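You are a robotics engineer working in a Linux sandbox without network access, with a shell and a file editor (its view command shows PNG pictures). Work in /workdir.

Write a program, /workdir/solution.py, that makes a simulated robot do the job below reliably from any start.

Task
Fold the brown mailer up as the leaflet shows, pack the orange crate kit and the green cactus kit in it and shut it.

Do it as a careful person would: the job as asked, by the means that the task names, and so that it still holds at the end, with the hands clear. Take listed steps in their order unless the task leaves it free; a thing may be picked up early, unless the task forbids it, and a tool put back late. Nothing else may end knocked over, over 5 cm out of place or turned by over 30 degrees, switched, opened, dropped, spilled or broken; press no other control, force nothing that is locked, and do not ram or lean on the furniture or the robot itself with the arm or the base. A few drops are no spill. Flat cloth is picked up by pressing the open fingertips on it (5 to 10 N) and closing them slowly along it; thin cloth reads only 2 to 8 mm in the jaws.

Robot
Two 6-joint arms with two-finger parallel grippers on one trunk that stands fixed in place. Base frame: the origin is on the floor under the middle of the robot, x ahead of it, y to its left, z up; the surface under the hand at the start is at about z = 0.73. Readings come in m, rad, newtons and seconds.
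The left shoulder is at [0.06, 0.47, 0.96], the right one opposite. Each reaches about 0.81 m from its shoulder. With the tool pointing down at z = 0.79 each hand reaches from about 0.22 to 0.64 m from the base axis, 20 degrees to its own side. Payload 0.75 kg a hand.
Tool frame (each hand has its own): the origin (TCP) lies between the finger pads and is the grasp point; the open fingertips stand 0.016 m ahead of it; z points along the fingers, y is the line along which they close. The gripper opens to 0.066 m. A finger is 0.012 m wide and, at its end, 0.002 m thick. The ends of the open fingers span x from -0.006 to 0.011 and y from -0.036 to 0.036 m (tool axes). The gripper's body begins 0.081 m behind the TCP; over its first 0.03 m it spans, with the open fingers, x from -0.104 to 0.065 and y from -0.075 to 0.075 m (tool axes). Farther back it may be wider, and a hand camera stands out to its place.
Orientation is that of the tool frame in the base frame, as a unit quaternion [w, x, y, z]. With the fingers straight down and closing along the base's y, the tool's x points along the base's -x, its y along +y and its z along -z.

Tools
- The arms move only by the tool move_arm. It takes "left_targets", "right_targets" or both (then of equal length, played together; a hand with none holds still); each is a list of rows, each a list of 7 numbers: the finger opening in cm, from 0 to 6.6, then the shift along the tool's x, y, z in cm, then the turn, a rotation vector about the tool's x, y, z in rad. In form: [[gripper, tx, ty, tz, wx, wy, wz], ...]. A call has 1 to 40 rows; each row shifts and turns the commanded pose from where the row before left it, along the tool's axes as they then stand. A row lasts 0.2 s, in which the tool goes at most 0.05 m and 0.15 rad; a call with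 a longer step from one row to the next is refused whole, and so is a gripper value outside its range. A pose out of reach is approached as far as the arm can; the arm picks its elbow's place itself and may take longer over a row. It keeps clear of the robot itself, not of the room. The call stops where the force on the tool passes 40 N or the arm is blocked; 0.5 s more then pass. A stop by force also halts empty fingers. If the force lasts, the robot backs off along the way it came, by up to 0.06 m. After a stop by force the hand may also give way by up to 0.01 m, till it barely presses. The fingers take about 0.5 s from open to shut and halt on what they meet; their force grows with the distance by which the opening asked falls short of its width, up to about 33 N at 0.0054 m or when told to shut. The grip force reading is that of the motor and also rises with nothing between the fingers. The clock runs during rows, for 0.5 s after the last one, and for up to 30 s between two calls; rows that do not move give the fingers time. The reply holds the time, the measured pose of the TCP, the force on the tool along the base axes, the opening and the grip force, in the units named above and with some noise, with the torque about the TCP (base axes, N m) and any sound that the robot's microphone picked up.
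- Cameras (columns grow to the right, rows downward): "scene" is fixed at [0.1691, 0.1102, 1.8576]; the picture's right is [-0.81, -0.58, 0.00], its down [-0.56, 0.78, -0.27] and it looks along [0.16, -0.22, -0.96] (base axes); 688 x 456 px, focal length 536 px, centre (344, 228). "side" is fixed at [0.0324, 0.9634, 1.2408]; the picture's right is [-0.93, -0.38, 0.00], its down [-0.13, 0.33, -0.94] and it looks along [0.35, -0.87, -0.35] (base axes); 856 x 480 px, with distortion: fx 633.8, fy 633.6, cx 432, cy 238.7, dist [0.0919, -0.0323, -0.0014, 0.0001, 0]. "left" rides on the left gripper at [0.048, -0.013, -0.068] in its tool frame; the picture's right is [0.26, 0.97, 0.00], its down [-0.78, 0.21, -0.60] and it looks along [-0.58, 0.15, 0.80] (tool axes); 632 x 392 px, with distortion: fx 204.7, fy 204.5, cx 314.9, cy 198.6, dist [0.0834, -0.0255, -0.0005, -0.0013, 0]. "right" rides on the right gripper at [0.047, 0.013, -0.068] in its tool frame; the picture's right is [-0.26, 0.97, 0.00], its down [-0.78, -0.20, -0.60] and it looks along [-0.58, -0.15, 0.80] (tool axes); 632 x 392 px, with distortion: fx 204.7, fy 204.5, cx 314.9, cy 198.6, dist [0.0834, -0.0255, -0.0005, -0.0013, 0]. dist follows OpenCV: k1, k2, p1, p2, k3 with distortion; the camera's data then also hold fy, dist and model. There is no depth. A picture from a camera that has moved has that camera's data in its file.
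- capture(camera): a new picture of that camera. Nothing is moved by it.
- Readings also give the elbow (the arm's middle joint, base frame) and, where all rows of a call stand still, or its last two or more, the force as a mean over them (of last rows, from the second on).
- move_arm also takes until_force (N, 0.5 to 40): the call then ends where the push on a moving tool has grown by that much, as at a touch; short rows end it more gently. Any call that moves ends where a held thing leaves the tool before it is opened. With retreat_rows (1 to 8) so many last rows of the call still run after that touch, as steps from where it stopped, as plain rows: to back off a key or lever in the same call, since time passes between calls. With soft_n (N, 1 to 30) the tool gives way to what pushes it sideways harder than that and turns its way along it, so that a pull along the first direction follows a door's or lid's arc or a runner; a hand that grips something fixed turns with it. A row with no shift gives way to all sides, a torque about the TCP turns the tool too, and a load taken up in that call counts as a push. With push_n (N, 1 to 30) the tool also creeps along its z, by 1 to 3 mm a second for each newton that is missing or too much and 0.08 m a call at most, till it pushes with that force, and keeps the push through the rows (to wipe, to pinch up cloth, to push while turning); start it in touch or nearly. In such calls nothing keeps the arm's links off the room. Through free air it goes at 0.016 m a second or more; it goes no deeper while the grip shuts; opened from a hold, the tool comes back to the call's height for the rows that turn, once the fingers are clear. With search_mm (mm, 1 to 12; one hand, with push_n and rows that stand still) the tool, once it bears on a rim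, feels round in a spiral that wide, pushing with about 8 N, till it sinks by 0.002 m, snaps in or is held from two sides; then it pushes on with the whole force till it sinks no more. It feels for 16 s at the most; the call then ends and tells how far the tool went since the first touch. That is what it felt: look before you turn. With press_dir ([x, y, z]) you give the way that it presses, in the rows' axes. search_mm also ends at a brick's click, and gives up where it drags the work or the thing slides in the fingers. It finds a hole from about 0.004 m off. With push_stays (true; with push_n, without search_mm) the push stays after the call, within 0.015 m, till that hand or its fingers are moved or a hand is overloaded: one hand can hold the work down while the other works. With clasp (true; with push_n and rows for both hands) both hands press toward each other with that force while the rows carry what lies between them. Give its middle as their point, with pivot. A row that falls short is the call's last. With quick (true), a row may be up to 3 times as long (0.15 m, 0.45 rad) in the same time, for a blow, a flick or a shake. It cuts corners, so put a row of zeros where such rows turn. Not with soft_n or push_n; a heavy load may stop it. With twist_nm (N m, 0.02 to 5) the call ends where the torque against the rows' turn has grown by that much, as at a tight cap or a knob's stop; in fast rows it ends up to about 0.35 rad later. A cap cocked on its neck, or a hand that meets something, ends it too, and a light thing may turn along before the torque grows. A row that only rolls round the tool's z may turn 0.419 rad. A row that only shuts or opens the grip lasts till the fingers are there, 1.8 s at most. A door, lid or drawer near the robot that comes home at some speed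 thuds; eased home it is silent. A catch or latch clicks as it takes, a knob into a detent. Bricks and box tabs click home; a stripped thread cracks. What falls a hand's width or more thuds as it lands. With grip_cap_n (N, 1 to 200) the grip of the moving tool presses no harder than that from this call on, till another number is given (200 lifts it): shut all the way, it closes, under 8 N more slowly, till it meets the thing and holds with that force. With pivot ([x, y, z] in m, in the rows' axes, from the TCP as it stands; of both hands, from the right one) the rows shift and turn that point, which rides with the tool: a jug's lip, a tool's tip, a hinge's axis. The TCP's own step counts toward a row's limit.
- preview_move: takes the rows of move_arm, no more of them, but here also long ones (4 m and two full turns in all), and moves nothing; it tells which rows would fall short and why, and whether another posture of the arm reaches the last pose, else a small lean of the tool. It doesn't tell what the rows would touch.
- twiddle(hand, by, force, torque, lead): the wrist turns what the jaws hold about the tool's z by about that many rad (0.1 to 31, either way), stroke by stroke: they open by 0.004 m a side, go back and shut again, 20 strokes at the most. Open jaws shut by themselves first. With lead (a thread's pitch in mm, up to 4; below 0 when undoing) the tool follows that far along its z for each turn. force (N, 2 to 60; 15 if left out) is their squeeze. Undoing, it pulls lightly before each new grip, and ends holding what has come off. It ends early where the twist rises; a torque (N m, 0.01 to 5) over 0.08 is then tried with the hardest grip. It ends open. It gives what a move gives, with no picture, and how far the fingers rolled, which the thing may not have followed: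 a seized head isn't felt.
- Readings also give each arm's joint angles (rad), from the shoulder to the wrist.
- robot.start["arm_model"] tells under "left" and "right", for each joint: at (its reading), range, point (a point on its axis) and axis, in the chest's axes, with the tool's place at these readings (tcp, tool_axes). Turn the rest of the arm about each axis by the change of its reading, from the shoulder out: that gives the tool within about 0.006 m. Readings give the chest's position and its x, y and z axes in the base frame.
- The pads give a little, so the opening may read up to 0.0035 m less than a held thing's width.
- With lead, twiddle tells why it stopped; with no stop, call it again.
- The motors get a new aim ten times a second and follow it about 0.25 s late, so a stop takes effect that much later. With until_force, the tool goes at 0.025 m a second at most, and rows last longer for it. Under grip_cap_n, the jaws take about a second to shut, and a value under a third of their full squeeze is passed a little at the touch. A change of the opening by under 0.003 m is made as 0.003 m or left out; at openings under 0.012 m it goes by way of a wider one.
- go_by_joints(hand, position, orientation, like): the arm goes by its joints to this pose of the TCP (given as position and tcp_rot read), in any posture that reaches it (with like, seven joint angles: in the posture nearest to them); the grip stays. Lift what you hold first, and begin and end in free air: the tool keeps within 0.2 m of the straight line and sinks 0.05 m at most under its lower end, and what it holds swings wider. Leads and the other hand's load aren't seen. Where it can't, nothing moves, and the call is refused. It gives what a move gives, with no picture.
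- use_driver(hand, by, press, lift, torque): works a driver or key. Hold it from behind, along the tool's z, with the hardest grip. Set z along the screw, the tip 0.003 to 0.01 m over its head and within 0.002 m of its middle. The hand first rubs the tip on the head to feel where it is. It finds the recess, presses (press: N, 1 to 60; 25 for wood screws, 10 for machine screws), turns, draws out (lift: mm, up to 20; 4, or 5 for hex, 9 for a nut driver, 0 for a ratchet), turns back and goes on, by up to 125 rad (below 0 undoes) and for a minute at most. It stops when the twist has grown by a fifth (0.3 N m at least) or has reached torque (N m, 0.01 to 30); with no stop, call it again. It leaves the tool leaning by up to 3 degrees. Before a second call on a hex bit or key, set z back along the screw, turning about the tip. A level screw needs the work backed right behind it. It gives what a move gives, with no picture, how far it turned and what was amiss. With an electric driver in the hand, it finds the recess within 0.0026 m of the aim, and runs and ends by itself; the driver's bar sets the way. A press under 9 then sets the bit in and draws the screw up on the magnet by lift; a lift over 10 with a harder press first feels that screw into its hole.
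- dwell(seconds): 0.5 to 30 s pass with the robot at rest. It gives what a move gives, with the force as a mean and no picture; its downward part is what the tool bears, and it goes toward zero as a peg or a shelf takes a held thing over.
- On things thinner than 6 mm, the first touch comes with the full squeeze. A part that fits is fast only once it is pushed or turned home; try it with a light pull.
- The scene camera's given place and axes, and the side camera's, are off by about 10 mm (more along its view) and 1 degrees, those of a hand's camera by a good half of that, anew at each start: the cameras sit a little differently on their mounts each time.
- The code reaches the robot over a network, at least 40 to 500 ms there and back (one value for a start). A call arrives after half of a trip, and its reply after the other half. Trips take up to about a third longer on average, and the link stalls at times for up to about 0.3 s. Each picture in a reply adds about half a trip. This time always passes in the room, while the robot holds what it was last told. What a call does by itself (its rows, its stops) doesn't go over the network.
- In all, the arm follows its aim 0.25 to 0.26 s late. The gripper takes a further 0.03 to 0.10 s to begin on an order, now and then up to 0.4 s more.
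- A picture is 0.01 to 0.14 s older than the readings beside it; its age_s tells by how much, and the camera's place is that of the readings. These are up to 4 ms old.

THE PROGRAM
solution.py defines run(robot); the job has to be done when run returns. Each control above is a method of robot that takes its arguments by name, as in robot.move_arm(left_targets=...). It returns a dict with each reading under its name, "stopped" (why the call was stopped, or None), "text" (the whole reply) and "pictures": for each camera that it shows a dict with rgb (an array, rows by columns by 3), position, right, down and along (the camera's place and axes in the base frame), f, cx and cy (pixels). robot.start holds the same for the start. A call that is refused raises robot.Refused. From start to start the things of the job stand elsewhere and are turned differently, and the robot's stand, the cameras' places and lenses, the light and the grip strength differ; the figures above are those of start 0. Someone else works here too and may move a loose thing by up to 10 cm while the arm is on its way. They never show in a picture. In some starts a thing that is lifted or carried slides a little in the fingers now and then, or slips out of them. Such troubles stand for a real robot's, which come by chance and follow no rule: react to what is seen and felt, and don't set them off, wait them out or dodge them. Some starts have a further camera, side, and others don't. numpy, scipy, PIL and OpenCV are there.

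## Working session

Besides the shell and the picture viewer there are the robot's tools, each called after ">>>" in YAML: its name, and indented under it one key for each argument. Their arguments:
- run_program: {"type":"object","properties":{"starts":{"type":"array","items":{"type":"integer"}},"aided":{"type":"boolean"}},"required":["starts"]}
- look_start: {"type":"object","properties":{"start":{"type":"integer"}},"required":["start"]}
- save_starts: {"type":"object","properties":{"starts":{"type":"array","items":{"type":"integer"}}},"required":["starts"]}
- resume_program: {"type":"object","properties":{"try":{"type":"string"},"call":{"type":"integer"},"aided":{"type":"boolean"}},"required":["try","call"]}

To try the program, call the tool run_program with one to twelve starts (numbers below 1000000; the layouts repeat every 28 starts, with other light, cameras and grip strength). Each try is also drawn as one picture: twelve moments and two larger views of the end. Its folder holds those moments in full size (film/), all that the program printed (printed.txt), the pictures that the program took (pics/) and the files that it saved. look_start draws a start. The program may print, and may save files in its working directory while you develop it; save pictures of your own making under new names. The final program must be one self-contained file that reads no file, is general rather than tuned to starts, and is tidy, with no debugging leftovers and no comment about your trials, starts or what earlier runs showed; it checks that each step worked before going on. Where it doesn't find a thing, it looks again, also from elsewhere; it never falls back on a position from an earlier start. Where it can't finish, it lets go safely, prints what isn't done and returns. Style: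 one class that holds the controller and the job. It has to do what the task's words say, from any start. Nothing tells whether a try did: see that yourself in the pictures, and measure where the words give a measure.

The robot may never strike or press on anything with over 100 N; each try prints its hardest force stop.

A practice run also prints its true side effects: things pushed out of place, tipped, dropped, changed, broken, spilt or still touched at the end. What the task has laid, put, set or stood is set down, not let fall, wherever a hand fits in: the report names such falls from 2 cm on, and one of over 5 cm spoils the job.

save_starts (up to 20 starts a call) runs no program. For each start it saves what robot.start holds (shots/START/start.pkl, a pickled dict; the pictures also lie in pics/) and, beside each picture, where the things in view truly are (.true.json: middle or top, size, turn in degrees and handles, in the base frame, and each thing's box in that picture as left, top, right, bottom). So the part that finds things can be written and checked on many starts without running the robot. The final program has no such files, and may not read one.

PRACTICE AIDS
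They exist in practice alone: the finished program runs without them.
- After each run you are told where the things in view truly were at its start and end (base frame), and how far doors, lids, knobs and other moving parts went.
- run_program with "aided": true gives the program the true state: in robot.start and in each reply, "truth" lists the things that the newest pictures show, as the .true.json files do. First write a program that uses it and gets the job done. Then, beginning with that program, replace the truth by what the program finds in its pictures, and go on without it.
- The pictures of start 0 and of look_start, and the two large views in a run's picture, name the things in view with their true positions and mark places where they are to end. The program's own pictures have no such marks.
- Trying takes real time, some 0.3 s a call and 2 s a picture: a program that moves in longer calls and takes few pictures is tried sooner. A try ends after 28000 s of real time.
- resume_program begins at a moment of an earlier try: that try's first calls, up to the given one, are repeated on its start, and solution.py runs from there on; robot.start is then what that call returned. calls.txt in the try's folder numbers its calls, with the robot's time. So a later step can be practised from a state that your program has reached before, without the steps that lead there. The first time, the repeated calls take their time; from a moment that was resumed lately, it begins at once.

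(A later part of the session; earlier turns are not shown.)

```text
truly, at the end (base frame, m): brown mailer middle [0.374, -0.009, 0.731], turned -92.0 degrees; orange crate kit middle [0.384, -0.042, 0.741], turned -2.0 degrees; brown mailer inside top [0.378, -0.009, 0.733], turned -92.0 degrees; green cactus kit middle [0.383, 0.02, 0.742], turned 179.0 degrees; brown mailer left wall top middle [0.377, 0.076, 0.795], turned to 82.0 degrees (shut 90.0, open 0.0); brown mailer right wall top middle [0.372, -0.094, 0.795], turned to 80.5 degrees (shut 90.0, open 0.0); brown mailer left outer wall middle [0.377, 0.079, 0.763], turned to 89.6 degrees (shut 90.0, open 0.0); brown mailer right outer wall middle [0.372, -0.097, 0.763], turned to 89.6 degrees (shut 90.0, open 0.0); brown mailer left lid wing middle [0.377, 0.068, 0.769], turned to 90.5 degrees (shut 90.0, open 0.0); brown mailer left inner wall middle [0.377, 0.072, 0.764], turned to 97.3 degrees (shut 90.0, open 0.0); brown mailer right lid wing middle [0.373, -0.085, 0.769], turned to 91.8 degrees (shut 90.0, open 0.0); brown mailer right inner wall middle [0.372, -0.09, 0.765], turned to 98.8 degrees (shut 90.0, open 0.0); brown mailer left front ear middle [0.345, 0.077, 0.762], turned to 89.5 degrees (shut 90.0, open 0.0); brown mailer right back ear middle [0.403, -0.095, 0.761], turned to 89.5 degrees (shut 90.0, open 0.0); brown mailer right front ear middle [0.34, -0.093, 0.762], turned to 89.5 degrees (shut 90.0, open 0.0); brown mailer left back ear middle [0.407, 0.075, 0.761], turned to 89.5 degrees (shut 90.0, open 0.0)
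truly, parts that move: brown mailer front wall turns from 90 (shut) to 0 (open) degrees: 0 at the start, 0 to 160.7 on the way, 89.2 at the end; brown mailer back wall turns from 90 (shut) to 0 (open) degrees: -0 at the start, -0.1 to 137.1 on the way, 91.2 at the end; brown mailer left inner wall turns from 90 (shut) to 0 (open) degrees: 0 at the start, -0.2 to 103.6 on the way, 97.3 at the end; brown mailer left outer wall turns from 90 (shut) to 0 (open) degrees: -0 at the start, -0 to 90.4 on the way, 89.6 at the end; brown mailer left front ear turns from 90 (shut) to 0 (open) degrees: -0 at the start, -76.5 to 162.8 on the way, 89.5 at the end; brown mailer right outer wall turns from 90 (shut) to 0 (open) degrees: -0 at the start, -0 to 90.4 on the way, 89.6 at the end; brown mailer left back ear turns from 90 (shut) to 0 (open) degrees: 0 at the start, -1.1 to 165.3 on the way, 89.5 at the end; brown mailer right inner wall turns from 90 (shut) to 0 (open) degrees: 0 at the start, -0.2 to 109.6 on the way, 98.8 at the end
A try to lift the front wall did not work: its check failed.

start 330: the program ran to its end; ended at 1062 s after 628 calls; force stops 0; side effects: none; picture: runs/120_start330/film.png
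truly, at the start (base frame, m): brown mailer middle [0.329, -0.164, 0.731], turned -63.0 degrees; orange crate kit middle [0.497, 0.169, 0.738], turned -60.0 degrees; brown mailer inside top [0.333, -0.162, 0.733], turned -63.0 degrees; green cactus kit middle [0.367, 0.048, 0.739], turned 153.0 degrees; brown mailer front wall middle [0.251, -0.204, 0.731], turned to 0.0 degrees (shut 90.0, open 0.0); brown mailer left inner wall middle [0.243, 0.004, 0.731], turned to 0.0 degrees (shut 90.0, open 0.0); brown mailer back wall middle [0.408, -0.124, 0.731], turned to -0.0 degrees (shut 90.0, open 0.0); brown mailer left wall top middle [0.259, -0.026, 0.731], turned to 0.0 degrees (shut 90.0, open 0.0); brown mailer left outer wall middle [0.275, -0.057, 0.731], turned to -0.0 degrees (shut 90.0, open 0.0); brown mailer left front ear middle [0.202, -0.105, 0.731], turned to -0.0 degrees (shut 90.0, open 0.0); brown mailer right outer wall middle [0.384, -0.271, 0.731], turned to -0.0 degrees (shut 90.0, open 0.0); brown mailer left back ear middle [0.357, -0.027, 0.731], turned to 0.0 degrees (shut 90.0, open 0.0); brown mailer right front ear middle [0.302, -0.301, 0.731], turned to -0.0 degrees (shut 90.0, open 0.0); brown mailer right back ear middle [0.456, -0.223, 0.731], turned to 0.0 degrees (shut 90.0, open 0.0); brown mailer right wall top middle [0.4, -0.302, 0.731], turned to 0.0 degrees (shut 90.0, open 0.0); brown mailer left lid wing middle [0.44, 0.005, 0.731], turned to 0.0 degrees (shut 90.0, open 0.0)
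truly, at the end (base frame, m): brown mailer middle [0.365, -0.018, 0.731], turned -90.0 degrees; orange crate kit middle [0.373, -0.049, 0.741], turned 0.0 degrees; brown mailer inside top [0.369, -0.018, 0.733], turned -90.0 degrees; green cactus kit middle [0.375, 0.01, 0.742], turned -1.0 degrees; brown mailer right wall top middle [0.365, -0.103, 0.795], turned to 80.8 degrees (shut 90.0, open 0.0); brown mailer left wall top middle [0.365, 0.068, 0.795], turned to 81.4 degrees (shut 90.0, open 0.0); brown mailer right outer wall middle [0.365, -0.106, 0.763], turned to 89.6 degrees (shut 90.0, open 0.0); brown mailer right lid wing middle [0.366, -0.094, 0.769], turned to 90.7 degrees (shut 90.0, open 0.0); brown mailer right inner wall middle [0.365, -0.099, 0.765], turned to 98.5 degrees (shut 90.0, open 0.0); brown mailer left outer wall middle [0.365, 0.071, 0.763], turned to 89.6 degrees (shut 90.0, open 0.0); brown mailer right front ear middle [0.333, -0.103, 0.762], turned to 89.5 degrees (shut 90.0, open 0.0); brown mailer right back ear middle [0.395, -0.103, 0.761], turned to 89.5 degrees (shut 90.0, open 0.0); brown mailer left lid wing middle [0.366, 0.059, 0.769], turned to 90.9 degrees (shut 90.0, open 0.0); brown mailer left inner wall middle [0.365, 0.064, 0.765], turned to 97.8 degrees (shut 90.0, open 0.0); brown mailer left front ear middle [0.333, 0.068, 0.762], turned to 89.5 degrees (shut 90.0, open 0.0); brown mailer left back ear middle [0.396, 0.067, 0.761], turned to 89.5 degrees (shut 90.0, open 0.0)
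truly, parts that move: brown mailer front wall turns from 90 (shut) to 0 (open) degrees: 0 at the start, 0 to 159.8 on the way, 89.2 at the end; brown mailer left inner wall turns from 90 (shut) to 0 (open) degrees: 0 at the start, -0.4 to 104.3 on the way, 97.8 at the end; brown mailer back wall turns from 90 (shut) to 0 (open) degrees: -0 at the start, -0.1 to 135.4 on the way, 91.2 at the end; brown mailer left wall top turns from 90 (shut) to 0 (open) degrees: 0 at the start, -0.4 to 98.2 on the way, 81.4 at the end; brown mailer left outer wall turns from 90 (shut) to 0 (open) degrees: -0 at the start, -0.1 to 90.4 on the way, 89.6 at the end; brown mailer left front ear turns from 90 (shut) to 0 (open) degrees: -0 at the start, -73.5 to 165.3 on the way, 89.5 at the end; brown mailer right outer wall turns from 90 (shut) to 0 (open) degrees: -0 at the start, -0 to 90.4 on the way, 89.6 at the end; brown mailer left back ear turns from 90 (shut) to 0 (open) degrees: 0 at the start, -1.3 to 161.5 on the way, 89.5 at the end

start 331: the program ran to its end; ended at 914 s after 597 calls; force stops 0; side effects: none; picture: runs/120_start331/film.png
truly, at the start (base frame, m): brown mailer middle [0.284, 0.051, 0.731], turned -89.0 degrees; orange crate kit middle [0.555, 0.283, 0.738], turned -110.0 degrees; brown mailer inside top [0.288, 0.051, 0.733], turned -89.0 degrees; green cactus kit middle [0.416, 0.288, 0.739], turned -147.0 degrees; brown mailer right outer wall middle [0.286, -0.069, 0.731], turned to -0.0 degrees (shut 90.0, open 0.0); brown mailer right wall top middle [0.287, -0.103, 0.731], turned to 0.0 degrees (shut 90.0, open 0.0); brown mailer right back ear middle [0.373, -0.057, 0.731], turned to 0.0 degrees (shut 90.0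, open 0.0); brown mailer right front ear middle [0.199, -0.06, 0.731], turned to -0.0 degrees (shut 90.0, open 0.0); brown mailer back wall middle [0.372, 0.053, 0.731], turned to -0.0 degrees (shut 90.0, open 0.0); brown mailer right inner wall middle [0.288, -0.138, 0.731], turned to 0.0 degrees (shut 90.0, open 0.0); brown mailer front wall middle [0.196, 0.05, 0.731], turned to -0.0 degrees (shut 90.0, open 0.0); pink-potted cactus middle [0.48, 0.365, 0.753], turned -81.0 degrees; brown mailer right lid wing middle [0.461, -0.045, 0.731], turned to 0.0 degrees (shut 90.0, open 0.0); red-potted cactus middle [0.48, 0.425, 0.745], turned -90.0 degrees; brown mailer lid middle [0.458, 0.055, 0.731], turned to -0.0 degrees (shut 90.0, open 0.0); brown mailer left outer wall middle [0.281, 0.171, 0.731], turned to -0.0 degrees (shut 90.0, open 0.0)
truly, at the end (base frame, m): brown mailer middle [0.366, -0.012, 0.731], turned -92.0 degrees; orange crate kit middle [0.371, -0.044, 0.741], turned -3.0 degrees; brown mailer inside top [0.37, -0.013, 0.733], turned -92.0 degrees; green cactus kit middle [0.374, 0.016, 0.742], turned -2.0 degrees; brown mailer right wall top middle [0.363, -0.098, 0.795], turned to 80.6 degrees (shut 90.0, open 0.0); brown mailer left wall top middle [0.368, 0.073, 0.795], turned to 80.2 degrees (shut 90.0, open 0.0); brown mailer right outer wall middle [0.363, -0.101, 0.763], turned to 89.6 degrees (shut 90.0, open 0.0); brown mailer left outer wall middle [0.368, 0.076, 0.763], turned to 89.6 degrees (shut 90.0, open 0.0); brown mailer right lid wing middle [0.364, -0.089, 0.769], turned to 89.9 degrees (shut 90.0, open 0.0); brown mailer right inner wall middle [0.363, -0.094, 0.765], turned to 98.7 degrees (shut 90.0, open 0.0);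 brown mailer right back ear middle [0.394, -0.098, 0.761], turned to 89.5 degrees (shut 90.0, open 0.0); brown mailer left lid wing middle [0.369, 0.064, 0.769], turned to 90.3 degrees (shut 90.0, open 0.0); brown mailer left inner wall middle [0.368, 0.069, 0.765], turned to 99.1 degrees (shut 90.0, open 0.0); brown mailer left front ear middle [0.336, 0.074, 0.762], turned to 89.5 degrees (shut 90.0, open 0.0); brown mailer right front ear middle [0.331, -0.097, 0.762], turned to 89.5 degrees (shut 90.0, open 0.0); brown mailer left back ear middle [0.399, 0.072, 0.761], turned to 89.5 degrees (shut 90.0, open 0.0)
truly, parts that move: brown mailer right outer wall turns from 90 (shut) to 0 (open) degrees: -0 at the start, -0 to 90.4 on the way, 89.6 at the end; brown mailer right wall top turns from 90 (shut) to 0 (open) degrees: 0 at the start, -1.3 to 99.2 on the way, 80.6 at the end; brown mailer right back ear turns from 90 (shut) to 0 (open) degrees: 0 at the start, -1.4 to 162.5 on the way, 89.5 at the end; brown mailer right front ear turns from 90 (shut) to 0 (open) degrees: -0 at the start, -76.5 to 163.6 on the way, 89.5 at the end; brown mailer back wall turns from 90 (shut) to 0 (open) degrees: -0 at the start, -0 to 135 on the way, 91.2 at the end; brown mailer right inner wall turns from 90 (shut) to 0 (open) degrees: 0 at the start, -0.2 to 107.9 on the way, 98.7 at the end; brown mailer front wall turns from 90 (shut) to 0 (open) degrees: -0 at the start, -0 to 160.7 on the way, 89.2 at the end; brown mailer right lid wing turns from 90 (shut) to 0 (open) degrees: 0 at the start, -2.7 to 172 on the way, 89.9 at the end

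start 332: the program ran to its end; ended at 480 s after 296 calls; force stops 0; side effects: mailer front is still touched; mailer left inner is still touched; picture: runs/120_start332/film.png
truly, at the start (base frame, m): brown mailer middle [0.455, -0.211, 0.731], turned -117.0 degrees; orange crate kit middle [0.634, 0.145, 0.738], turned -174.0 degrees; brown mailer inside top [0.458, -0.212, 0.733], turned -117.0 degrees; green cactus kit middle [0.446, 0.165, 0.739], turned 46.0 degrees; brown mailer front wall middle [0.377, -0.171, 0.731], turned to 0.0 degrees (shut 90.0, open 0.0); brown mailer right front ear middle [0.328, -0.269, 0.731], turned to -0.0 degrees (shut 90.0, open 0.0); brown mailer left front ear middle [0.428, -0.073, 0.731], turned to -0.0 degrees (shut 90.0, open 0.0); plant shelf board middle [0.525, 0.624, 0.734], turned -89.0 degrees; brown mailer right outer wall middle [0.4, -0.318, 0.731], turned to -0.0 degrees (shut 90.0, open 0.0); brown mailer left outer wall middle [0.509, -0.104, 0.731], turned to -0.0 degrees (shut 90.0, open 0.0); brown mailer right wall top middle [0.384, -0.349, 0.731], turned to 0.0 degrees (shut 90.0, open 0.0); brown mailer left wall top middle [0.525, -0.073, 0.731], turned to 0.0 degrees (shut 90.0, open 0.0); plant shelf board middle [0.586, 0.624, 0.734], turned -91.0 degrees; brown mailer right inner wall middle [0.369, -0.379, 0.731], turned to 0.0 degrees (shut 90.0, open 0.0); brown mailer back wall middle [0.533, -0.251, 0.731], turned to -0.0 degrees (shut 90.0, open 0.0); brown mailer left inner wall middle [0.541, -0.042, 0.731], turned to 0.0 degrees (shut 90.0, open 0.0)
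truly, at the end (base frame, m): brown mailer middle [0.343, 0.114, 0.852], turned -10.0 degrees; orange crate kit middle [0.349, 0.44, 0.738], turned 51.0 degrees; brown mailer inside top [0.344, 0.118, 0.85], turned -10.0 degrees; green cactus kit middle [0.343, 0.298, 0.739], turned 46.0 degrees; brown mailer front wall middle [0.338, 0.063, 0.923], turned to 13.2 degrees (shut 90.0, open 0.0); brown mailer left front ear middle [0.23, 0.083, 0.928], turned to 0.6 degrees (shut 90.0, open 0.0); brown mailer left outer wall middle [0.226, 0.136, 0.86], turned to 2.3 degrees (shut 90.0, open 0.0); brown mailer back wall middle [0.354, 0.181, 0.814], turned to 58.5 degrees (shut 90.0, open 0.0); brown mailer right front ear middle [0.446, 0.044, 0.915], turned to 0.6 degrees (shut 90.0, open 0.0); brown mailer left wall top middle [0.192, 0.145, 0.864], turned to 25.0 degrees (shut 90.0, open 0.0); brown mailer right outer wall middle [0.461, 0.092, 0.845], turned to -0.2 degrees (shut 90.0, open 0.0); brown mailer left back ear middle [0.245, 0.199, 0.821], turned to 0.7 degrees (shut 90.0, open 0.0); brown mailer left inner wall middle [0.166, 0.162, 0.876], turned to 1.2 degrees (shut 90.0, open 0.0); brown mailer right back ear middle [0.461, 0.16, 0.808], turned to -0.9 degrees (shut 90.0, open 0.0); brown mailer right wall top middle [0.495, 0.086, 0.843], turned to 0.9 degrees (shut 90.0, open 0.0); brown mailer lid middle [0.369, 0.266, 0.824], turned to -4.8 degrees (shut 90.0, open 0.0)
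truly, parts that move: brown mailer front wall turns from 90 (shut) to 0 (open) degrees: 0 at the start, -0.7 to 45.2 on the way, 13.2 at the end; brown mailer right front ear turns from 90 (shut) to 0 (open) degrees: -0 at the start, -0 to 0.9 on the way, 0.6 at the end; brown mailer left front ear turns from 90 (shut) to 0 (open) degrees: -0 at the start, -0 to 0.9 on the way, 0.6 at the end; brown mailer right outer wall turns from 90 (shut) to 0 (open) degrees: -0 at the start, -0.3 to 2.3 on the way, -0.2 at the end; brown mailer left outer wall turns from 90 (shut) to 0 (open) degrees: -0 at the start, -0 to 2.3 on the way, 2.3 at the end; brown mailer right wall top turns from 90 (shut) to 0 (open) degrees: 0 at the start, -0.1 to 1.8 on the way, 0.9 at the end; brown mailer left wall top turns from 90 (shut) to 0 (open) degrees: 0 at the start, -0.1 to 48.2 on the way, 25 at the end; brown mailer right inner wall turns from 90 (shut) to 0 (open) degrees: 0 at the start, -0.1 to 1.4 on the way, 1.3 at the end
A try to move the kits aside did not work: the jaws missed the green kit.
A try to lift the front wall did not work: its check failed.
A try to lift the front wall did not work: its check failed.
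A try to fold the back wall did not work: the mailer is not to be seen.
A try to fold the back wall did not work: the mailer is not to be seen.
A try to fold the back wall did not work: the mailer is not to be seen.
A try to fold the back wall did not work: the mailer is not to be seen.
A try to fold the back wall did not work: the mailer is not to be seen.
A try to fold the back wall did not work: the mailer is not to be seen.
Stopped, could not fold the back wall: the mailer is not to be seen. Not done: fold the back wall; fold the front wall; fold the right ears; fold the left ears; fold the left side wall; fold the right side wall; pack the orange kit; pack the green kit; fold the left wing; bend the tuck flap; fold the right wing; shut the lid

start 333: the program ran to its end; ended at 193 s after 103 calls; force stops 0; side effects: none; picture: runs/120_start333/film.png
truly, at the start (base frame, m): brown mailer middle [0.465, -0.191, 0.731], turned -171.0 degrees; orange crate kit middle [0.478, -0.007, 0.738], turned -159.0 degrees; brown mailer inside top [0.466, -0.195, 0.733], turned -171.0 degrees; green cactus kit middle [0.354, 0.02, 0.739], turned 172.0 degrees; brown mailer right back ear middle [0.37, -0.294, 0.731], turned to 0.0 degrees (shut 90.0, open 0.0); brown mailer back wall middle [0.479, -0.279, 0.731], turned to -0.0 degrees (shut 90.0, open 0.0); brown mailer right lid wing middle [0.393, -0.38, 0.731], turned to 0.0 degrees (shut 90.0, open 0.0); brown mailer right outer wall middle [0.347, -0.21, 0.731], turned to -0.0 degrees (shut 90.0, open 0.0); brown mailer lid middle [0.492, -0.364, 0.731], turned to -0.0 degrees (shut 90.0, open 0.0); brown mailer right wall top middle [0.312, -0.215, 0.731], turned to 0.0 degrees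 (shut 90.0, open 0.0); brown mailer right inner wall middle [0.278, -0.221, 0.731], turned to 0.0 degrees (shut 90.0, open 0.0); brown mailer right front ear middle [0.343, -0.123, 0.731], turned to -0.0 degrees (shut 90.0, open 0.0); brown mailer left back ear middle [0.587, -0.26, 0.731], turned to 0.0 degrees (shut 90.0, open 0.0); brown mailer tuck flap middle [0.505, -0.445, 0.731], turned to -0.0 degrees (shut 90.0, open 0.0); brown mailer front wall middle [0.452, -0.105, 0.731], turned to 0.0 degrees (shut 90.0, open 0.0); brown mailer left lid wing middle [0.591, -0.348, 0.731], turned to 0.0 degrees (shut 90.0, open 0.0)
truly, at the end (base frame, m): brown mailer middle [0.465, -0.191, 0.731], turned -171.0 degrees; orange crate kit middle [0.485, -0.016, 0.738], turned -158.0 degrees; brown mailer inside top [0.466, -0.195, 0.733], turned -171.0 degrees; green cactus kit middle [0.345, 0.291, 0.739], turned -135.0 degrees; brown mailer right wall top middle [0.312, -0.215, 0.731], turned to 0.0 degrees (shut 90.0, open 0.0); brown mailer right outer wall middle [0.347, -0.21, 0.731], turned to -0.0 degrees (shut 90.0, open 0.0); brown mailer right inner wall middle [0.278, -0.221, 0.731], turned to 0.0 degrees (shut 90.0, open 0.0); pink-potted cactus middle [0.43, 0.165, 0.753], turned -81.0 degrees; brown mailer right back ear middle [0.37, -0.294, 0.731], turned to 0.0 degrees (shut 90.0, open 0.0); red-potted cactus middle [0.43, 0.225, 0.745], turned -90.0 degrees; brown mailer right front ear middle [0.343, -0.123, 0.731], turned to -0.0 degrees (shut 90.0, open 0.0); blue-potted cactus middle [0.49, 0.165, 0.745], turned -63.0 degrees; brown mailer right lid wing middle [0.393, -0.38, 0.731], turned to 0.0 degrees (shut 90.0, open 0.0); brown mailer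 back wall middle [0.479, -0.279, 0.731], turned to -0.0 degrees (shut 90.0, open 0.0); yellow-potted cactus middle [0.49, 0.225, 0.747], turned -72.0 degrees; brown mailer front wall middle [0.452, -0.105, 0.731], turned to 0.0 degrees (shut 90.0, open 0.0)
truly, parts that move: brown mailer right back ear turns from 90 (shut) to 0 (open) degrees: 0 at the start, 0 to 0 on the way, 0 at the end; brown mailer back wall turns from 90 (shut) to 0 (open) degrees: -0 at the start, -0 to -0 on the way, -0 at the end; brown mailer right lid wing turns from 90 (shut) to 0 (open) degrees: 0 at the start, 0 to 0 on the way, 0 at the end; brown mailer right outer wall turns from 90 (shut) to 0 (open) degrees: -0 at the start, -0 to -0 on the way, -0 at the end; brown mailer lid turns from 90 (shut) to 0 (open) degrees: -0 at the start, -0 to -0 on the way, -0 at the end; brown mailer right wall top turns from 90 (shut) to 0 (open) degrees: 0 at the start, 0 to 0 on the way, 0 at the end; brown mailer right inner wall turns from 90 (shut) to 0 (open) degrees: 0 at the start, 0 to 0 on the way, 0 at the end; brown mailer right front ear turns from 90 (shut) to 0 (open) degrees: -0 at the start, -0 to -0 on the way, -0 at the end
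A try to move the kits aside did not work: the jaws missed the orange kit.
A try to move the kits aside did not work: the mailer is not to be seen.
A try to move the kits aside did not work: the mailer is not to be seen.
A try to move the kits aside did not work: the mailer is not to be seen.
A try to move the kits aside did not work: the mailer is not to be seen.
A try to move the kits aside did not work: the mailer is not to be seen.
Stopped, could not move the kits aside: the mailer is not to be seen. Not done: move the kits aside; lay the blank square; calibrate the arms; lift the lid; lift the front wall; fold the back wall; fold the front wall; fold the right ears; fold the left ears; fold the left side wall; fold the right side wall; pack the orange kit; pack the green kit; fold the left wing; bend the tuck flap; fold the right wing; shut the lid

start 334: the program ran to its end; ended at 1067 s after 685 calls; force stops 0; side effects: none; picture: runs/120_start334/film.png
truly, at the start (base frame, m): brown mailer middle [0.28, -0.227, 0.731], turned -121.0 degrees; orange crate kit middle [0.462, 0.102, 0.738], turned -65.0 degrees; brown mailer inside top [0.283, -0.229, 0.733], turned -121.0 degrees; green cactus kit middle [0.297, 0.047, 0.739], turned -108.0 degrees; brown mailer tuck flap middle [0.499, -0.361, 0.731], turned to -0.0 degrees (shut 90.0, open 0.0); brown mailer lid middle [0.429, -0.318, 0.731], turned to -0.0 degrees (shut 90.0, open 0.0); brown mailer right lid wing middle [0.377, -0.404, 0.731], turned to 0.0 degrees (shut 90.0, open 0.0); brown mailer left lid wing middle [0.481, -0.233, 0.731], turned to 0.0 degrees (shut 90.0, open 0.0); brown mailer back wall middle [0.355, -0.273, 0.731], turned to -0.0 degrees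 (shut 90.0, open 0.0); brown mailer right back ear middle [0.296, -0.366, 0.731], turned to 0.0 degrees (shut 90.0, open 0.0); brown mailer left back ear middle [0.411, -0.178, 0.731], turned to 0.0 degrees (shut 90.0, open 0.0); brown mailer left front ear middle [0.263, -0.088, 0.731], turned to -0.0 degrees (shut 90.0, open 0.0); brown mailer left inner wall middle [0.378, -0.066, 0.731], turned to 0.0 degrees (shut 90.0, open 0.0); brown mailer left wall top middle [0.36, -0.095, 0.731], turned to 0.0 degrees (shut 90.0, open 0.0); brown mailer left outer wall middle [0.342, -0.125, 0.731], turned to -0.0 degrees (shut 90.0, open 0.0); brown mailer right outer wall middle [0.217, -0.33, 0.731], turned to -0.0 degrees (shut 90.0, open 0.0)
truly, at the end (base frame, m): brown mailer middle [0.367, -0.027, 0.731], turned -89.0 degrees; orange crate kit middle [0.374, -0.051, 0.741], turned -1.0 degrees; brown mailer inside top [0.371, -0.027, 0.733], turned -89.0 degrees; green cactus kit middle [0.368, 0.001, 0.742], turned 0.0 degrees; brown mailer left wall top middle [0.365, 0.058, 0.795], turned to 80.7 degrees (shut 90.0, open 0.0); brown mailer right wall top middle [0.368, -0.112, 0.795], turned to 81.5 degrees (shut 90.0, open 0.0); brown mailer left outer wall middle [0.365, 0.061, 0.763], turned to 89.6 degrees (shut 90.0, open 0.0); brown mailer right outer wall middle [0.368, -0.116, 0.763], turned to 89.6 degrees (shut 90.0, open 0.0); brown mailer left inner wall middle [0.365, 0.054, 0.765], turned to 98.6 degrees (shut 90.0, open 0.0); brown mailer left lid wing middle [0.366, 0.049, 0.769], turned to 92.7 degrees (shut 90.0, open 0.0); brown mailer right lid wing middle [0.369, -0.104, 0.769], turned to 91.0 degrees (shut 90.0, open 0.0); brown mailer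 right inner wall middle [0.368, -0.109, 0.765], turned to 97.8 degrees (shut 90.0, open 0.0); brown mailer left front ear middle [0.333, 0.057, 0.762], turned to 89.5 degrees (shut 90.0, open 0.0); brown mailer right front ear middle [0.336, -0.113, 0.762], turned to 89.5 degrees (shut 90.0, open 0.0); pink-potted cactus middle [0.43, 0.215, 0.753], turned -81.0 degrees; brown mailer left back ear middle [0.396, 0.058, 0.761], turned to 89.5 degrees (shut 90.0, open 0.0)
truly, parts that move: brown mailer tuck flap turns from 90 (shut) to 0 (open) degrees: -0 at the start, -0 to 121.6 on the way, 88.4 at the end; brown mailer lid turns from 90 (shut) to 0 (open) degrees: -0 at the start, -15.3 to 91.2 on the way, 91.2 at the end; brown mailer right lid wing turns from 90 (shut) to 0 (open) degrees: 0 at the start, -2.7 to 172 on the way, 91 at the end; brown mailer left lid wing turns from 90 (shut) to 0 (open) degrees: 0 at the start, -3.2 to 168.4 on the way, 92.7 at the end; brown mailer back wall turns from 90 (shut) to 0 (open) degrees: -0 at the start, -0.1 to 134.7 on the way, 91.2 at the end; brown mailer right back ear turns from 90 (shut) to 0 (open) degrees: 0 at the start, -0.8 to 165.1 on the way, 89.5 at the end; brown mailer left back ear turns from 90 (shut) to 0 (open) degrees: 0 at the start, -0.8 to 162.9 on the way, 89.5 at the end; brown mailer left front ear turns from 90 (shut) to 0 (open) degrees: -0 at the start, -74.6 to 162.4 on the way, 89.5 at the end

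start 335: the program ran to its end; ended at 1047 s after 635 calls; force stops 0; side effects: none; picture: runs/120_start335/film.png
truly, at the start (base frame, m): brown mailer middle [0.362, -0.246, 0.731], turned -117.0 degrees; orange crate kit middle [0.587, -0.128, 0.738], turned 75.0 degrees; brown mailer inside top [0.366, -0.247, 0.733], turned -117.0 degrees; green cactus kit middle [0.29, 0.063, 0.739], turned -75.0 degrees; brown mailer left front ear middle [0.334, -0.108, 0.731], turned to -0.0 degrees (shut 90.0, open 0.0); brown mailer left inner wall middle [0.447, -0.077, 0.731], turned to 0.0 degrees (shut 90.0, open 0.0); brown mailer left wall top middle [0.431, -0.107, 0.731], turned to 0.0 degrees (shut 90.0, open 0.0); brown mailer left outer wall middle [0.416, -0.138, 0.731], turned to -0.0 degrees (shut 90.0, open 0.0); brown mailer front wall middle [0.284, -0.206, 0.731], turned to 0.0 degrees (shut 90.0, open 0.0); brown mailer right back ear middle [0.39, -0.383, 0.731], turned to 0.0 degrees (shut 90.0, open 0.0); brown mailer right lid wing middle [0.473, -0.414, 0.731], turned to 0.0 degrees (shut 90.0, open 0.0); pink-potted cactus middle [0.48, 0.215, 0.753], turned -81.0 degrees; brown mailer right outer wall middle [0.308, -0.353, 0.731], turned to -0.0 degrees (shut 90.0, open 0.0); brown mailer left back ear middle [0.489, -0.186, 0.731], turned to 0.0 degrees (shut 90.0, open 0.0); brown mailer back wall middle [0.441, -0.285, 0.731], turned to -0.0 degrees (shut 90.0, open 0.0); brown mailer right wall top middle [0.293, -0.384, 0.731], turned to 0.0 degrees (shut 90.0, open 0.0)
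truly, at the end (base frame, m): brown mailer middle [0.363, -0.013, 0.731], turned -93.0 degrees; orange crate kit middle [0.368, -0.043, 0.741], turned -4.0 degrees; brown mailer inside top [0.367, -0.013, 0.733], turned -93.0 degrees; green cactus kit middle [0.368, 0.015, 0.742], turned -3.0 degrees; brown mailer right wall top middle [0.359, -0.098, 0.795], turned to 81.8 degrees (shut 90.0, open 0.0); brown mailer left wall top middle [0.367, 0.073, 0.795], turned to 81.4 degrees (shut 90.0, open 0.0); brown mailer right outer wall middle [0.359, -0.101, 0.763], turned to 89.6 degrees (shut 90.0, open 0.0); brown mailer left outer wall middle [0.367, 0.076, 0.763], turned to 89.6 degrees (shut 90.0, open 0.0); brown mailer right lid wing middle [0.36, -0.089, 0.769], turned to 90.7 degrees (shut 90.0, open 0.0); brown mailer right inner wall middle [0.359, -0.094, 0.764], turned to 97.5 degrees (shut 90.0, open 0.0); brown mailer right back ear middle [0.39, -0.099, 0.761], turned to 89.5 degrees (shut 90.0, open 0.0); brown mailer left lid wing middle [0.367, 0.063, 0.769], turned to 92.2 degrees (shut 90.0, open 0.0); brown mailer left inner wall middle [0.367, 0.069, 0.765], turned to 97.8 degrees (shut 90.0, open 0.0); brown mailer left front ear middle [0.335, 0.074, 0.762], turned to 89.5 degrees (shut 90.0, open 0.0); brown mailer right front ear middle [0.327, -0.096, 0.762], turned to 89.5 degrees (shut 90.0, open 0.0); brown mailer left back ear middle [0.398, 0.071, 0.761], turned to 89.5 degrees (shut 90.0, open 0.0)
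truly, parts that move: brown mailer left front ear turns from 90 (shut) to 0 (open) degrees: -0 at the start, -74.4 to 164 on the way, 89.5 at the end; brown mailer left inner wall turns from 90 (shut) to 0 (open) degrees: 0 at the start, -0.2 to 108.2 on the way, 97.8 at the end; brown mailer left wall top turns from 90 (shut) to 0 (open) degrees: 0 at the start, -0.3 to 98.1 on the way, 81.4 at the end; brown mailer left outer wall turns from 90 (shut) to 0 (open) degrees: -0 at the start, -0.1 to 90.4 on the way, 89.6 at the end; brown mailer front wall turns from 90 (shut) to 0 (open) degrees: 0 at the start, 0 to 160.1 on the way, 89.2 at the end; brown mailer right back ear turns from 90 (shut) to 0 (open) degrees: 0 at the start, -1.1 to 165.5 on the way, 89.5 at the end; brown mailer right lid wing turns from 90 (shut) to 0 (open) degrees: 0 at the start, -2.6 to 172 on the way, 90.7 at the end; brown mailer right outer wall turns from 90 (shut) to 0 (open) degrees: -0 at the start, -0 to 90.4 on the way, 89.6 at the end
```

```bash
cd /workdir; cat src/*kit*.py | head -170; grep -n "def lift_front" -B1 -A28 src/*.py | cut -d- -f3-; grep -n "def pry" -A28 src/*.py | cut -d- -f3-; sed -n 1,70p src/x_job.py; ls runs/120_start333/pics | tr '\n' ' '
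```

```text
# Where the kits wait: to the left of the blank, or, from the right hand, where the left one can take over.
PARKING = {"left": [(0.345, 0.29), (0.345, 0.41), (0.345, 0.47)], "right": [(0.36, 0.02), (0.35, 0.08), (0.42, -0.03)]}
# Ways to take a kit: how the hand is tilted along it, how far toward its near end (mm), how skewed and how leaned.
PLAIN_WAYS = [(tilt, 0, 0, 0) for tilt in (13, -13, 25, -25)]
FAR_WAYS = sorted(product((-25, -31, -37, -43), (8, 16), (0, 9, -9, 17, -17), (0, 8, -8)),
                  key=lambda way: norm(np.divide(way, (20, 30, 18, 9))))


def kit_grasp(tilt, end, skew, lean):
    """The fingertips on a kit's long sides, in its frame: as they hold it, and as they come down around it."""
    point, tool = mm(0, end - 0.2 * tilt, 7), facing(90, 90 - tilt, 180)
    return pose(point, tool), pose(point, turn(2, skew) @ turn(1, lean) @ tool)


class Kits:
    def grasps(self, hand, kit, ways=PLAIN_WAYS[:1]):
        """Of these ways to take a kit, those that the hand manages: the kit's frame, the grasp and the approach."""
        every = [(kit @ pose(rotation=turn(2, half)), *kit_grasp(*way)) for way in ways for half in (0, 180)]
        return [one for one in every if all(self.at_ease(hand, raised(one[0] @ one[2], up)) for up in (0, 60))]

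    def find_kit(self, name, hand, near):
        """Where a hand's camera sees a kit that should be near a pose; its frame is turned about like that one."""
        likeness, kit = match_kit(name, self.view(hand), near, 0.04)
        expect(likeness > 0.22, f"the {name} kit is not where it was")
        return min(kit, kit @ pose(rotation=turn(2, 180)), key=lambda k: apart(k, near)[1])

    def locate_kit(self, name):
        """Where a kit lies. If that is not known, searches the table, moving the left hand in case it hides the kit."""
        if name in self.kits:
            return self.kits[name]
        best, found = 0.25, None
        for place, camera in product((None, *ASIDE), ("scene", *HANDS)):
            if place and camera == "scene":
                self.step_aside("left", place=place)
            likeness, kit = match_kit(name, self.view(camera), pose([0.48, 0.14, TABLE]), (0.245, 0.42))
            self.note_down(f"{camera[0]}{likeness:.2f}")
            if likeness > max(best, 0.42 if self.latched and apart(kit, self.mailer())[0] < 0.16 else 0):
                best, found = likeness, kit
            if best > 0.38:
                break
        expect(found is not None, f"the {name} kit is not to be seen")
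        self.kits[name] = found
        return found

    def in_box(self, name):
        """Where a kit is seen lying on the floor of the box; or None."""
        floor = self.mailer() @ pose([0, 0, CARD])
        for camera in ("scene", *HANDS):
            likeness, kit = match_kit(name, self.view(camera), floor, 0.06)
            if likeness > 0.2 and np.all(np.abs((inv(floor) @ kit)[:2, 3]) < mm(60, 35)):
                self.note_down(f"{camera} {likeness:.2f} {(inv(floor) @ kit)[:2, 3] * 1000}")
                return kit
        return None

    def take(self, hand, name, kit, grasp, approach):
        """Takes a kit from the table, after a last look from just above it."""
        self.fly(gap=OPEN, rest=1, **{hand: [raised(kit @ approach, height) for height in (110, -45 / approach[2, 2])]})
        del self.kits[name]
        seen = self.find_kit(name, hand, kit)
        expect(apart(seen, kit)[1] < 0.4, f"the {name} kit has been turned")
        self.move(speed=0.08, rest=1, **{hand: [raised(seen @ approach, 28), seen @ approach]})
        self.seize(hand, name, grasp)
        self.move(speed=0.1, **{hand: raised(seen @ approach, 30)})

    def seize(self, hand, name, grasp):
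        self.grip(hand, 0, 14)
        expect(self.holds(hand, name), f"the jaws missed the {name} kit")
        self.held = hand, name, grasp

    def holds(self, hand, name):
        return abs(self.readings[hand + "_finger_gap"] - KITS[name][1]) < 0.005

    def set_down(self, hand, name, frame):
        """Lowers a kit straight onto its place and opens the jaws a little."""
        self.move(speed=0.08, rest=2, **{hand: raised(frame, -1)})
        expect(self.holds(hand, name), f"the {name} kit slipped out")
        self.grip(hand, KITS[name][1] + 0.007)
        self.held = None

    def put_away(self):
        """After a mishap: sets a kit that is still in the jaws down on a free place."""
        (hand, name, grasp), self.held = self.held, None
        if self.holds(hand, name):
            put = self.parking(hand, name, grasp)
            rise = max(TABLE + 0.1 - self.tip(hand)[2, 3], 0)
            self.move(speed=0.1, **{hand: shifted(self.goal[hand][0], [0, 0, rise])})
            self.fly(**{hand: [raised(put @ grasp, 95), raised(put @ grasp, 30)]})
            self.set_down(hand, name, put @ grasp)
            self.kits[name] = put

    def parking(self, hand, name, grasp):
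        """A free place for a kit that this hand reaches, and from which the left one can take it again."""
        other = self.kits.get(next(k for k in KITS if k != name))
        places = [p for p in PARKING[hand] if other is None or norm(other[:2, 3] - p) > 0.115]
        yaws = (-90, -135, -45, 180, 0, 135, 45, 90)
        puts = [pose([*p, TABLE + 0.001], turn(2, yaw)) for p in places for yaw in yaws]
        put = next((p for p in puts if self.at_ease(hand, p @ grasp) and self.grasps("left", p)), None)
        expect(put is not None, f"there is no place for the {name} kit")
        return put

    def draw_in(self, name):
        """Slides a kit that the jaws cannot get around toward the table's middle, with the fingertips pressed on it."""
        top = apply(self.kits.pop(name), [0, 0, KITS[name][2]])
        hand = min(HANDS, key=lambda h: norm(top - self.shoulder[h][:3, 3]))
        frame = self.reaching(hand, top, 90, 80)
        expect(frame is not None, f"the {name} kit is out of reach")
        self.fly(gap=0, **{hand: [raised(frame, 90), raised(frame, 25)]})
        self.move(speed=0.06, **{hand: [frame, (frame, 0, [0, 0, -8])]})
        self.slide(hand, 0.05 * unit([0.42, min(top[1], 0.1), top[2]] - top))
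        self.lift(hand, by=90)
        self.step_aside(hand)

    def park(self, name):
        """Brings a kit to the left hand's side of the table, clear of the blank."""
        for _ in range(9):
            kit = self.locate_kit(name)
            if kit[1, 3] > 0.26 and 0.3 < kit[0, 3] < 0.4 and self.grasps("left", kit):
                return True
            hand, kit, grasp, approach = next(((h, *one) for ways in (PLAIN_WAYS, *zip(FAR_WAYS)) for h in HANDS
                                               for one in self.grasps(h, kit, ways)), [None] * 4)
            if hand is None:
                self.draw_in(name)
                continue
            put = self.parking(hand, name, grasp)
            self.take(hand, name, kit, grasp, approach)
            # The things on the mat stand higher than the kit is carried: the way leads round its corner.
            corner = min(put[0, 3], kit[0, 3]), np.clip(min(kit[1, 3], 0.14), 0.0, put[1, 3]), TABLE
            turned = [pose(corner, between(kit, put, share)[:3, :3]) for share in (0.5, 0.75, 0.25, 1)]
            way = [put]
            if kit[0, 3] > 0.37 and put[1, 3] > 0.14:
                way.insert(0, max(turned, key=lambda k: self.at_ease(hand, k @ grasp)))
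            self.fly(**{hand: [raised(k @ grasp, 32) for k in way]})
            self.set_down(hand, name, put @ grasp)
            self.lift(hand, by=90)
            self.kits[name] = put
            if hand == "right":
                self.step_aside(hand)
        return False

    def park_kits(self):
        self.step_aside(*HANDS)
        far = {name: norm((self.locate_kit(name) - self.shoulder["left"])[:2, 3]) for name in KITS}
        return all(self.park(name) for name in sorted(KITS, key=far.get))

    def bring_box(self):
        """Pushes the finished tray by a side wall, should it no longer stand within both hands' easy reach."""
        way = PACKING_AT - self.state[PART["mailer"]][:2]
        if norm(way) > 0.025:
            hand = "right" if way[1] > 0 else "left"
            self.hold_rim(hand)
            self.drag(hand, PACKING_AT)
            self.leave_rim(hand)
            self.stand_by(hand)

    def berth(self, name):
        """Where a kit belongs: lengthwise from front to back, with room for the tuck in front of it."""
        return self.mailer() @ pose(mm(KITS[name][3], 7, 3))

    def aligned(self, kit):
        """A kit's frame, turned about like the box, and the left hand's grasp on it."""
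        grasps = self.grasps("left", kit)
        expect(grasps, "the left hand cannot get around the kit")
        return min(grasps, key=lambda one: apart(one[0], self.mailer())[1])[:2]

    def fetch(self, name):
        """Brings a kit from the table to above its berth. Returns the grasp."""
        self.bring_box()
        expect(self.park(name), f"the {name} kit cannot be reached")
        kit, grasp = self.aligned(self.kits[name])
        self.take("left", name, kit, grasp, grasp)
src/o_hands.py:154:    def pry(self, hand, key, reach, degrees, squeeze):
        """Lifts a flat panel by its edge: the pad stands on the table, presses on the edge and swings up with it."""
        self.fly(gap=OPEN, **{hand: key(reach + 7, 0, 25)[0]})
        self.look()
        self.move(speed=0.04, **{hand: [key(reach + 7, 0), key(reach + 7, 0, down=9)]})
        self.move(**self.braced(hand, *[key(reach, 0, push=share * squeeze, down=down)
                                        for share, down in ((0.25, 6), (0.5, 4), (0.75, 3), (1, 2), (1, 1))]))
        self.probe("squeezed")
        swing = [key(reach, angle, 0, 8) for angle in np.linspace(10, degrees, int(degrees / 6))]
        self.move(**self.braced(hand, key(reach, 2, 0, squeeze), key(reach, 5, 0, 9), *swing))
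        degrees += min(np.degrees(self.lag(hand) / reach * 1000), 20)
        self.move(**self.braced(hand, key(reach, degrees, 0, 8), key(reach, degrees), key(reach + 10, degrees, 4),
                                key(reach + 20, degrees, 8)))

    def crease(self, hand, name, point, heading, up, top, rest, upright=0):
        """Takes a flap of the lid by its faces, bends it to `top` and follows it as it springs back to `rest`.

        Meanwhile the back wall may be drawn upright by some degrees.
        """
        def at(angle, back=0, drawn=0):
            return self.nip(hand, name, point, heading, {name: angle, "back": self.fold["back"] + drawn}, up, back)

        self.fly(gap=0.04, **{hand: at(self.angle(hand, name), 60)})
        self.look(own(hand, name))
        start = self.angle(hand, name)
        self.move(speed=0.12, **{hand: [at(start, 50), at(start)]})
        expect(self.pinch(hand), f"the jaws missed the {name}")
        there, back = np.linspace([start, 0, 0], [top, 0, upright], 9), np.linspace([top, 0, upright], [rest, 0, 0], 5)
        self.move(speed=0.08, **{hand: [at(*key) for key in (*there, *back)]})
class Job:
    def steps(self):
        """The job: each step's name, and the method that does and checks it."""
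        yield "find the mailer", self.find_mailer
        yield "calibrate the arms", self.calibrate
        yield "move the kits aside", self.park_kits
        yield "lay the blank square", self.place_blank
        yield "calibrate the arms", self.calibrate
        yield "lift the lid", self.lift_lid
        yield "lift the front wall", self.lever_front
        yield "fold the back wall", self.fold_back
        yield "fold the front wall", self.fold_front
        for hand in ("right", "left"):
            yield f"fold the {hand} ears", self.fold_ears, hand
        for hand in ("left", "right"):
            yield f"fold the {hand} side wall", self.fold_side, hand
        for name in KITS:
            yield f"pack the {name} kit", self.pack, name
        yield "fold the left wing", self.fold_wing, "left"
        yield "bend the tuck flap", self.bend_tuck, "right"
        yield "fold the right wing", self.fold_wing, "right"
        yield "shut the lid", self.shut_lid, "right"

    def recover(self):
        """Takes the hands clear, as far as that can be done. Returns whether it could."""
        for _ in range(3):
            try:
                self.withdraw()
                return True
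            except RuntimeError as error:
                print(f"The hands did not come clear: {error}.")
        return False

    def attempt(self, what, step, *arguments):
        """Tries a step until its check passes; after a mishap the hands let go and it is seen how things stand."""
        lost = False
        for _ in range(6):
            try:
                if lost:
                    self.doubt(0.008, 4)
                    self.look(*self.touched)
                self.touched, lost, trouble = set(), False, "its check failed"
                if step(*arguments):
                    return
            except RuntimeError as error:
                trouble, lost = str(error), True
            self.probe("mishap: " + trouble)
            print(f"A try to {what} did not work: {trouble}.")
            expect(not lost or self.recover(), f"could not {what}: {trouble}")
        raise RuntimeError(f"could not {what}: {trouble}")

    def run(self):
        """Does the whole job or, failing that, lets go and tells what is left."""
        steps = list(self.steps())
        try:
            while steps:
                self.attempt(*steps[0])
                steps.pop(0)
        except (RuntimeError, ValueError, self.robot.Refused) as error:
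            self.recover()
            print(f"Stopped, {error}. Not done:", "; ".join(step[0] for step in steps))

    def probe(self, tag):
        pass

    def note_down(self, text):
        pass
000_left.json 000_left.png 000_right.json 000_right.png 000_scene.json 000_scene.png 000_side.json 000_side.png 002_scene.json 002_scene.png 003_left.json 003_left.png 004_right.json 004_right.png 005_scene.json 005_scene.png 007_left.json 007_left.png 008_right.json 008_right.png 011_left.json 011_left.png 012_right.json 012_right.png 014_left.json 014_left.png 015_right.json 015_right.png 018_left.json 018_left.png 019_right.json 019_right.png 023_left.json 023_left.png 024_right.json 024_right.png 026_left.json 026_left.png 027_right.json 027_right.png 030_scene.json 030_scene.png 031_scene.json 031_scene.png 033_left.json 033_left.png 046_right.json 046_right.png 059_scene.json 059_scene.png 060_left.json 060_left.png 061_right.json 061_right.png 071_scene.json 071_scene.png 072_left.json 072_left.png 073_right.json 073_right.png 083_scene.json 083_scene.png 084_left.json 084_left.png 085_right.json 085_right.png 095_scene.json 095_scene.png 096_left.json 096_left.png 097_right.json 097_right.png 106_scene.json 106_scene.png 107_left.json 107_left.png 108_right.json 108_right.png 
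```

View /workdir/runs/120_start332/film.png

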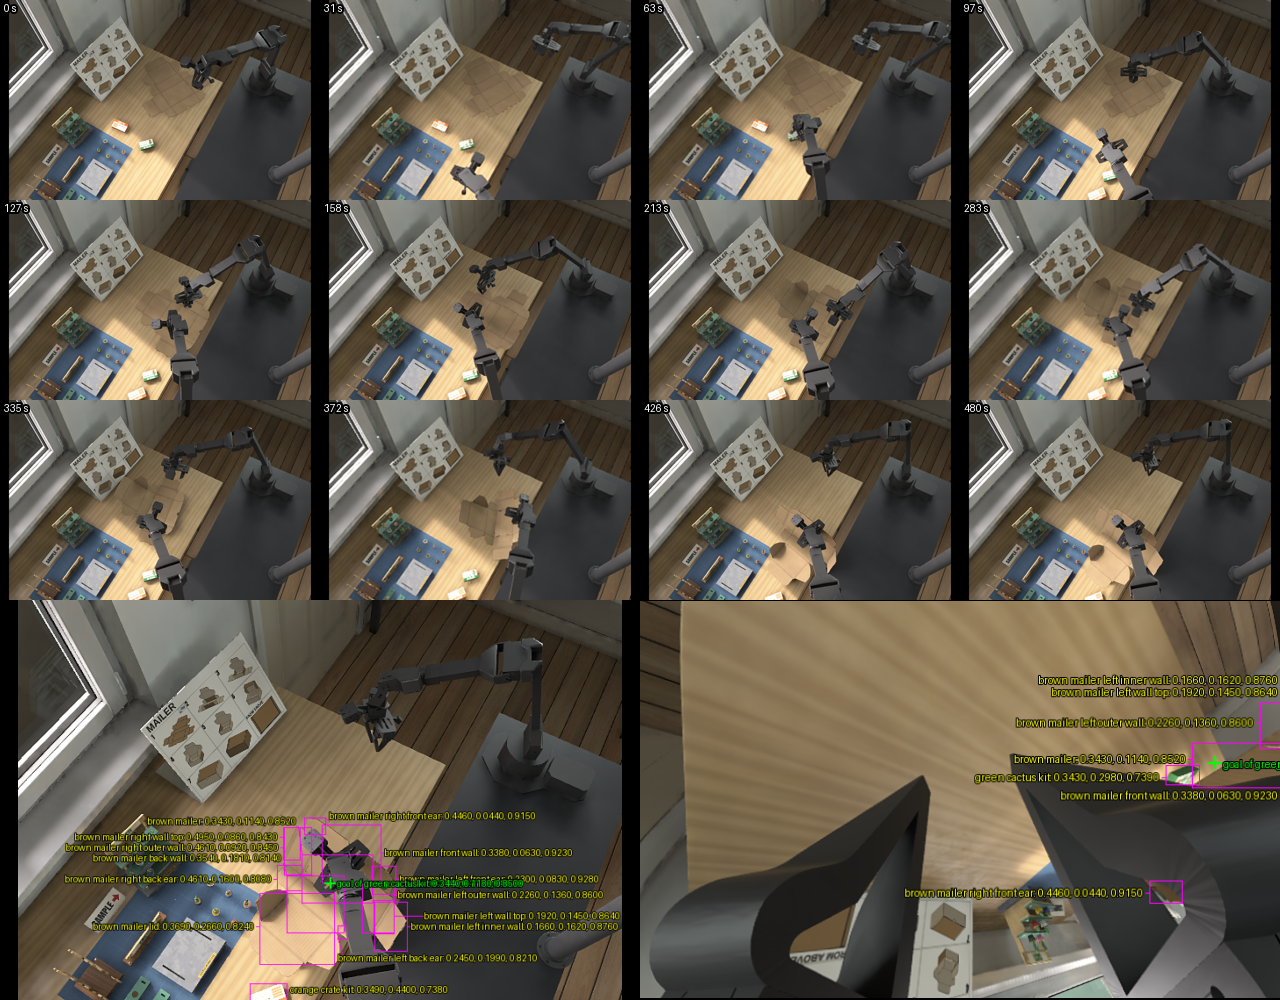

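View /workdir/runs/120_start333/film.png

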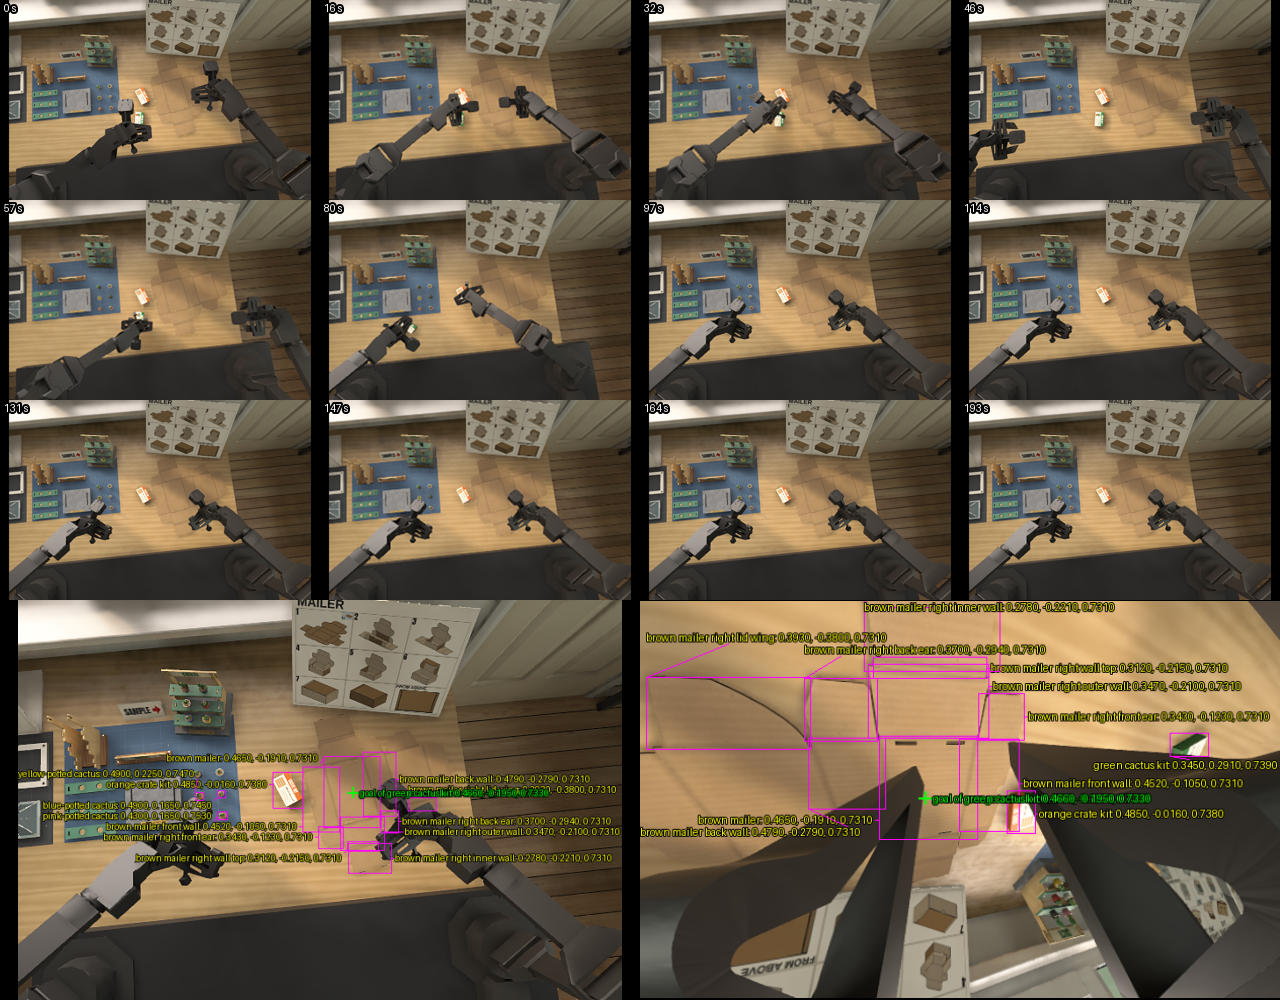

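>>> save_starts:
  starts: [332,333]

```text
shots/332: start.pkl, pics/000_scene.true.json, pics/000_right.true.json, pics/000_left.true.json, pics/000_side.true.json
shots/333: start.pkl, pics/000_scene.true.json, pics/000_right.true.json, pics/000_left.true.json, pics/000_side.true.json
```

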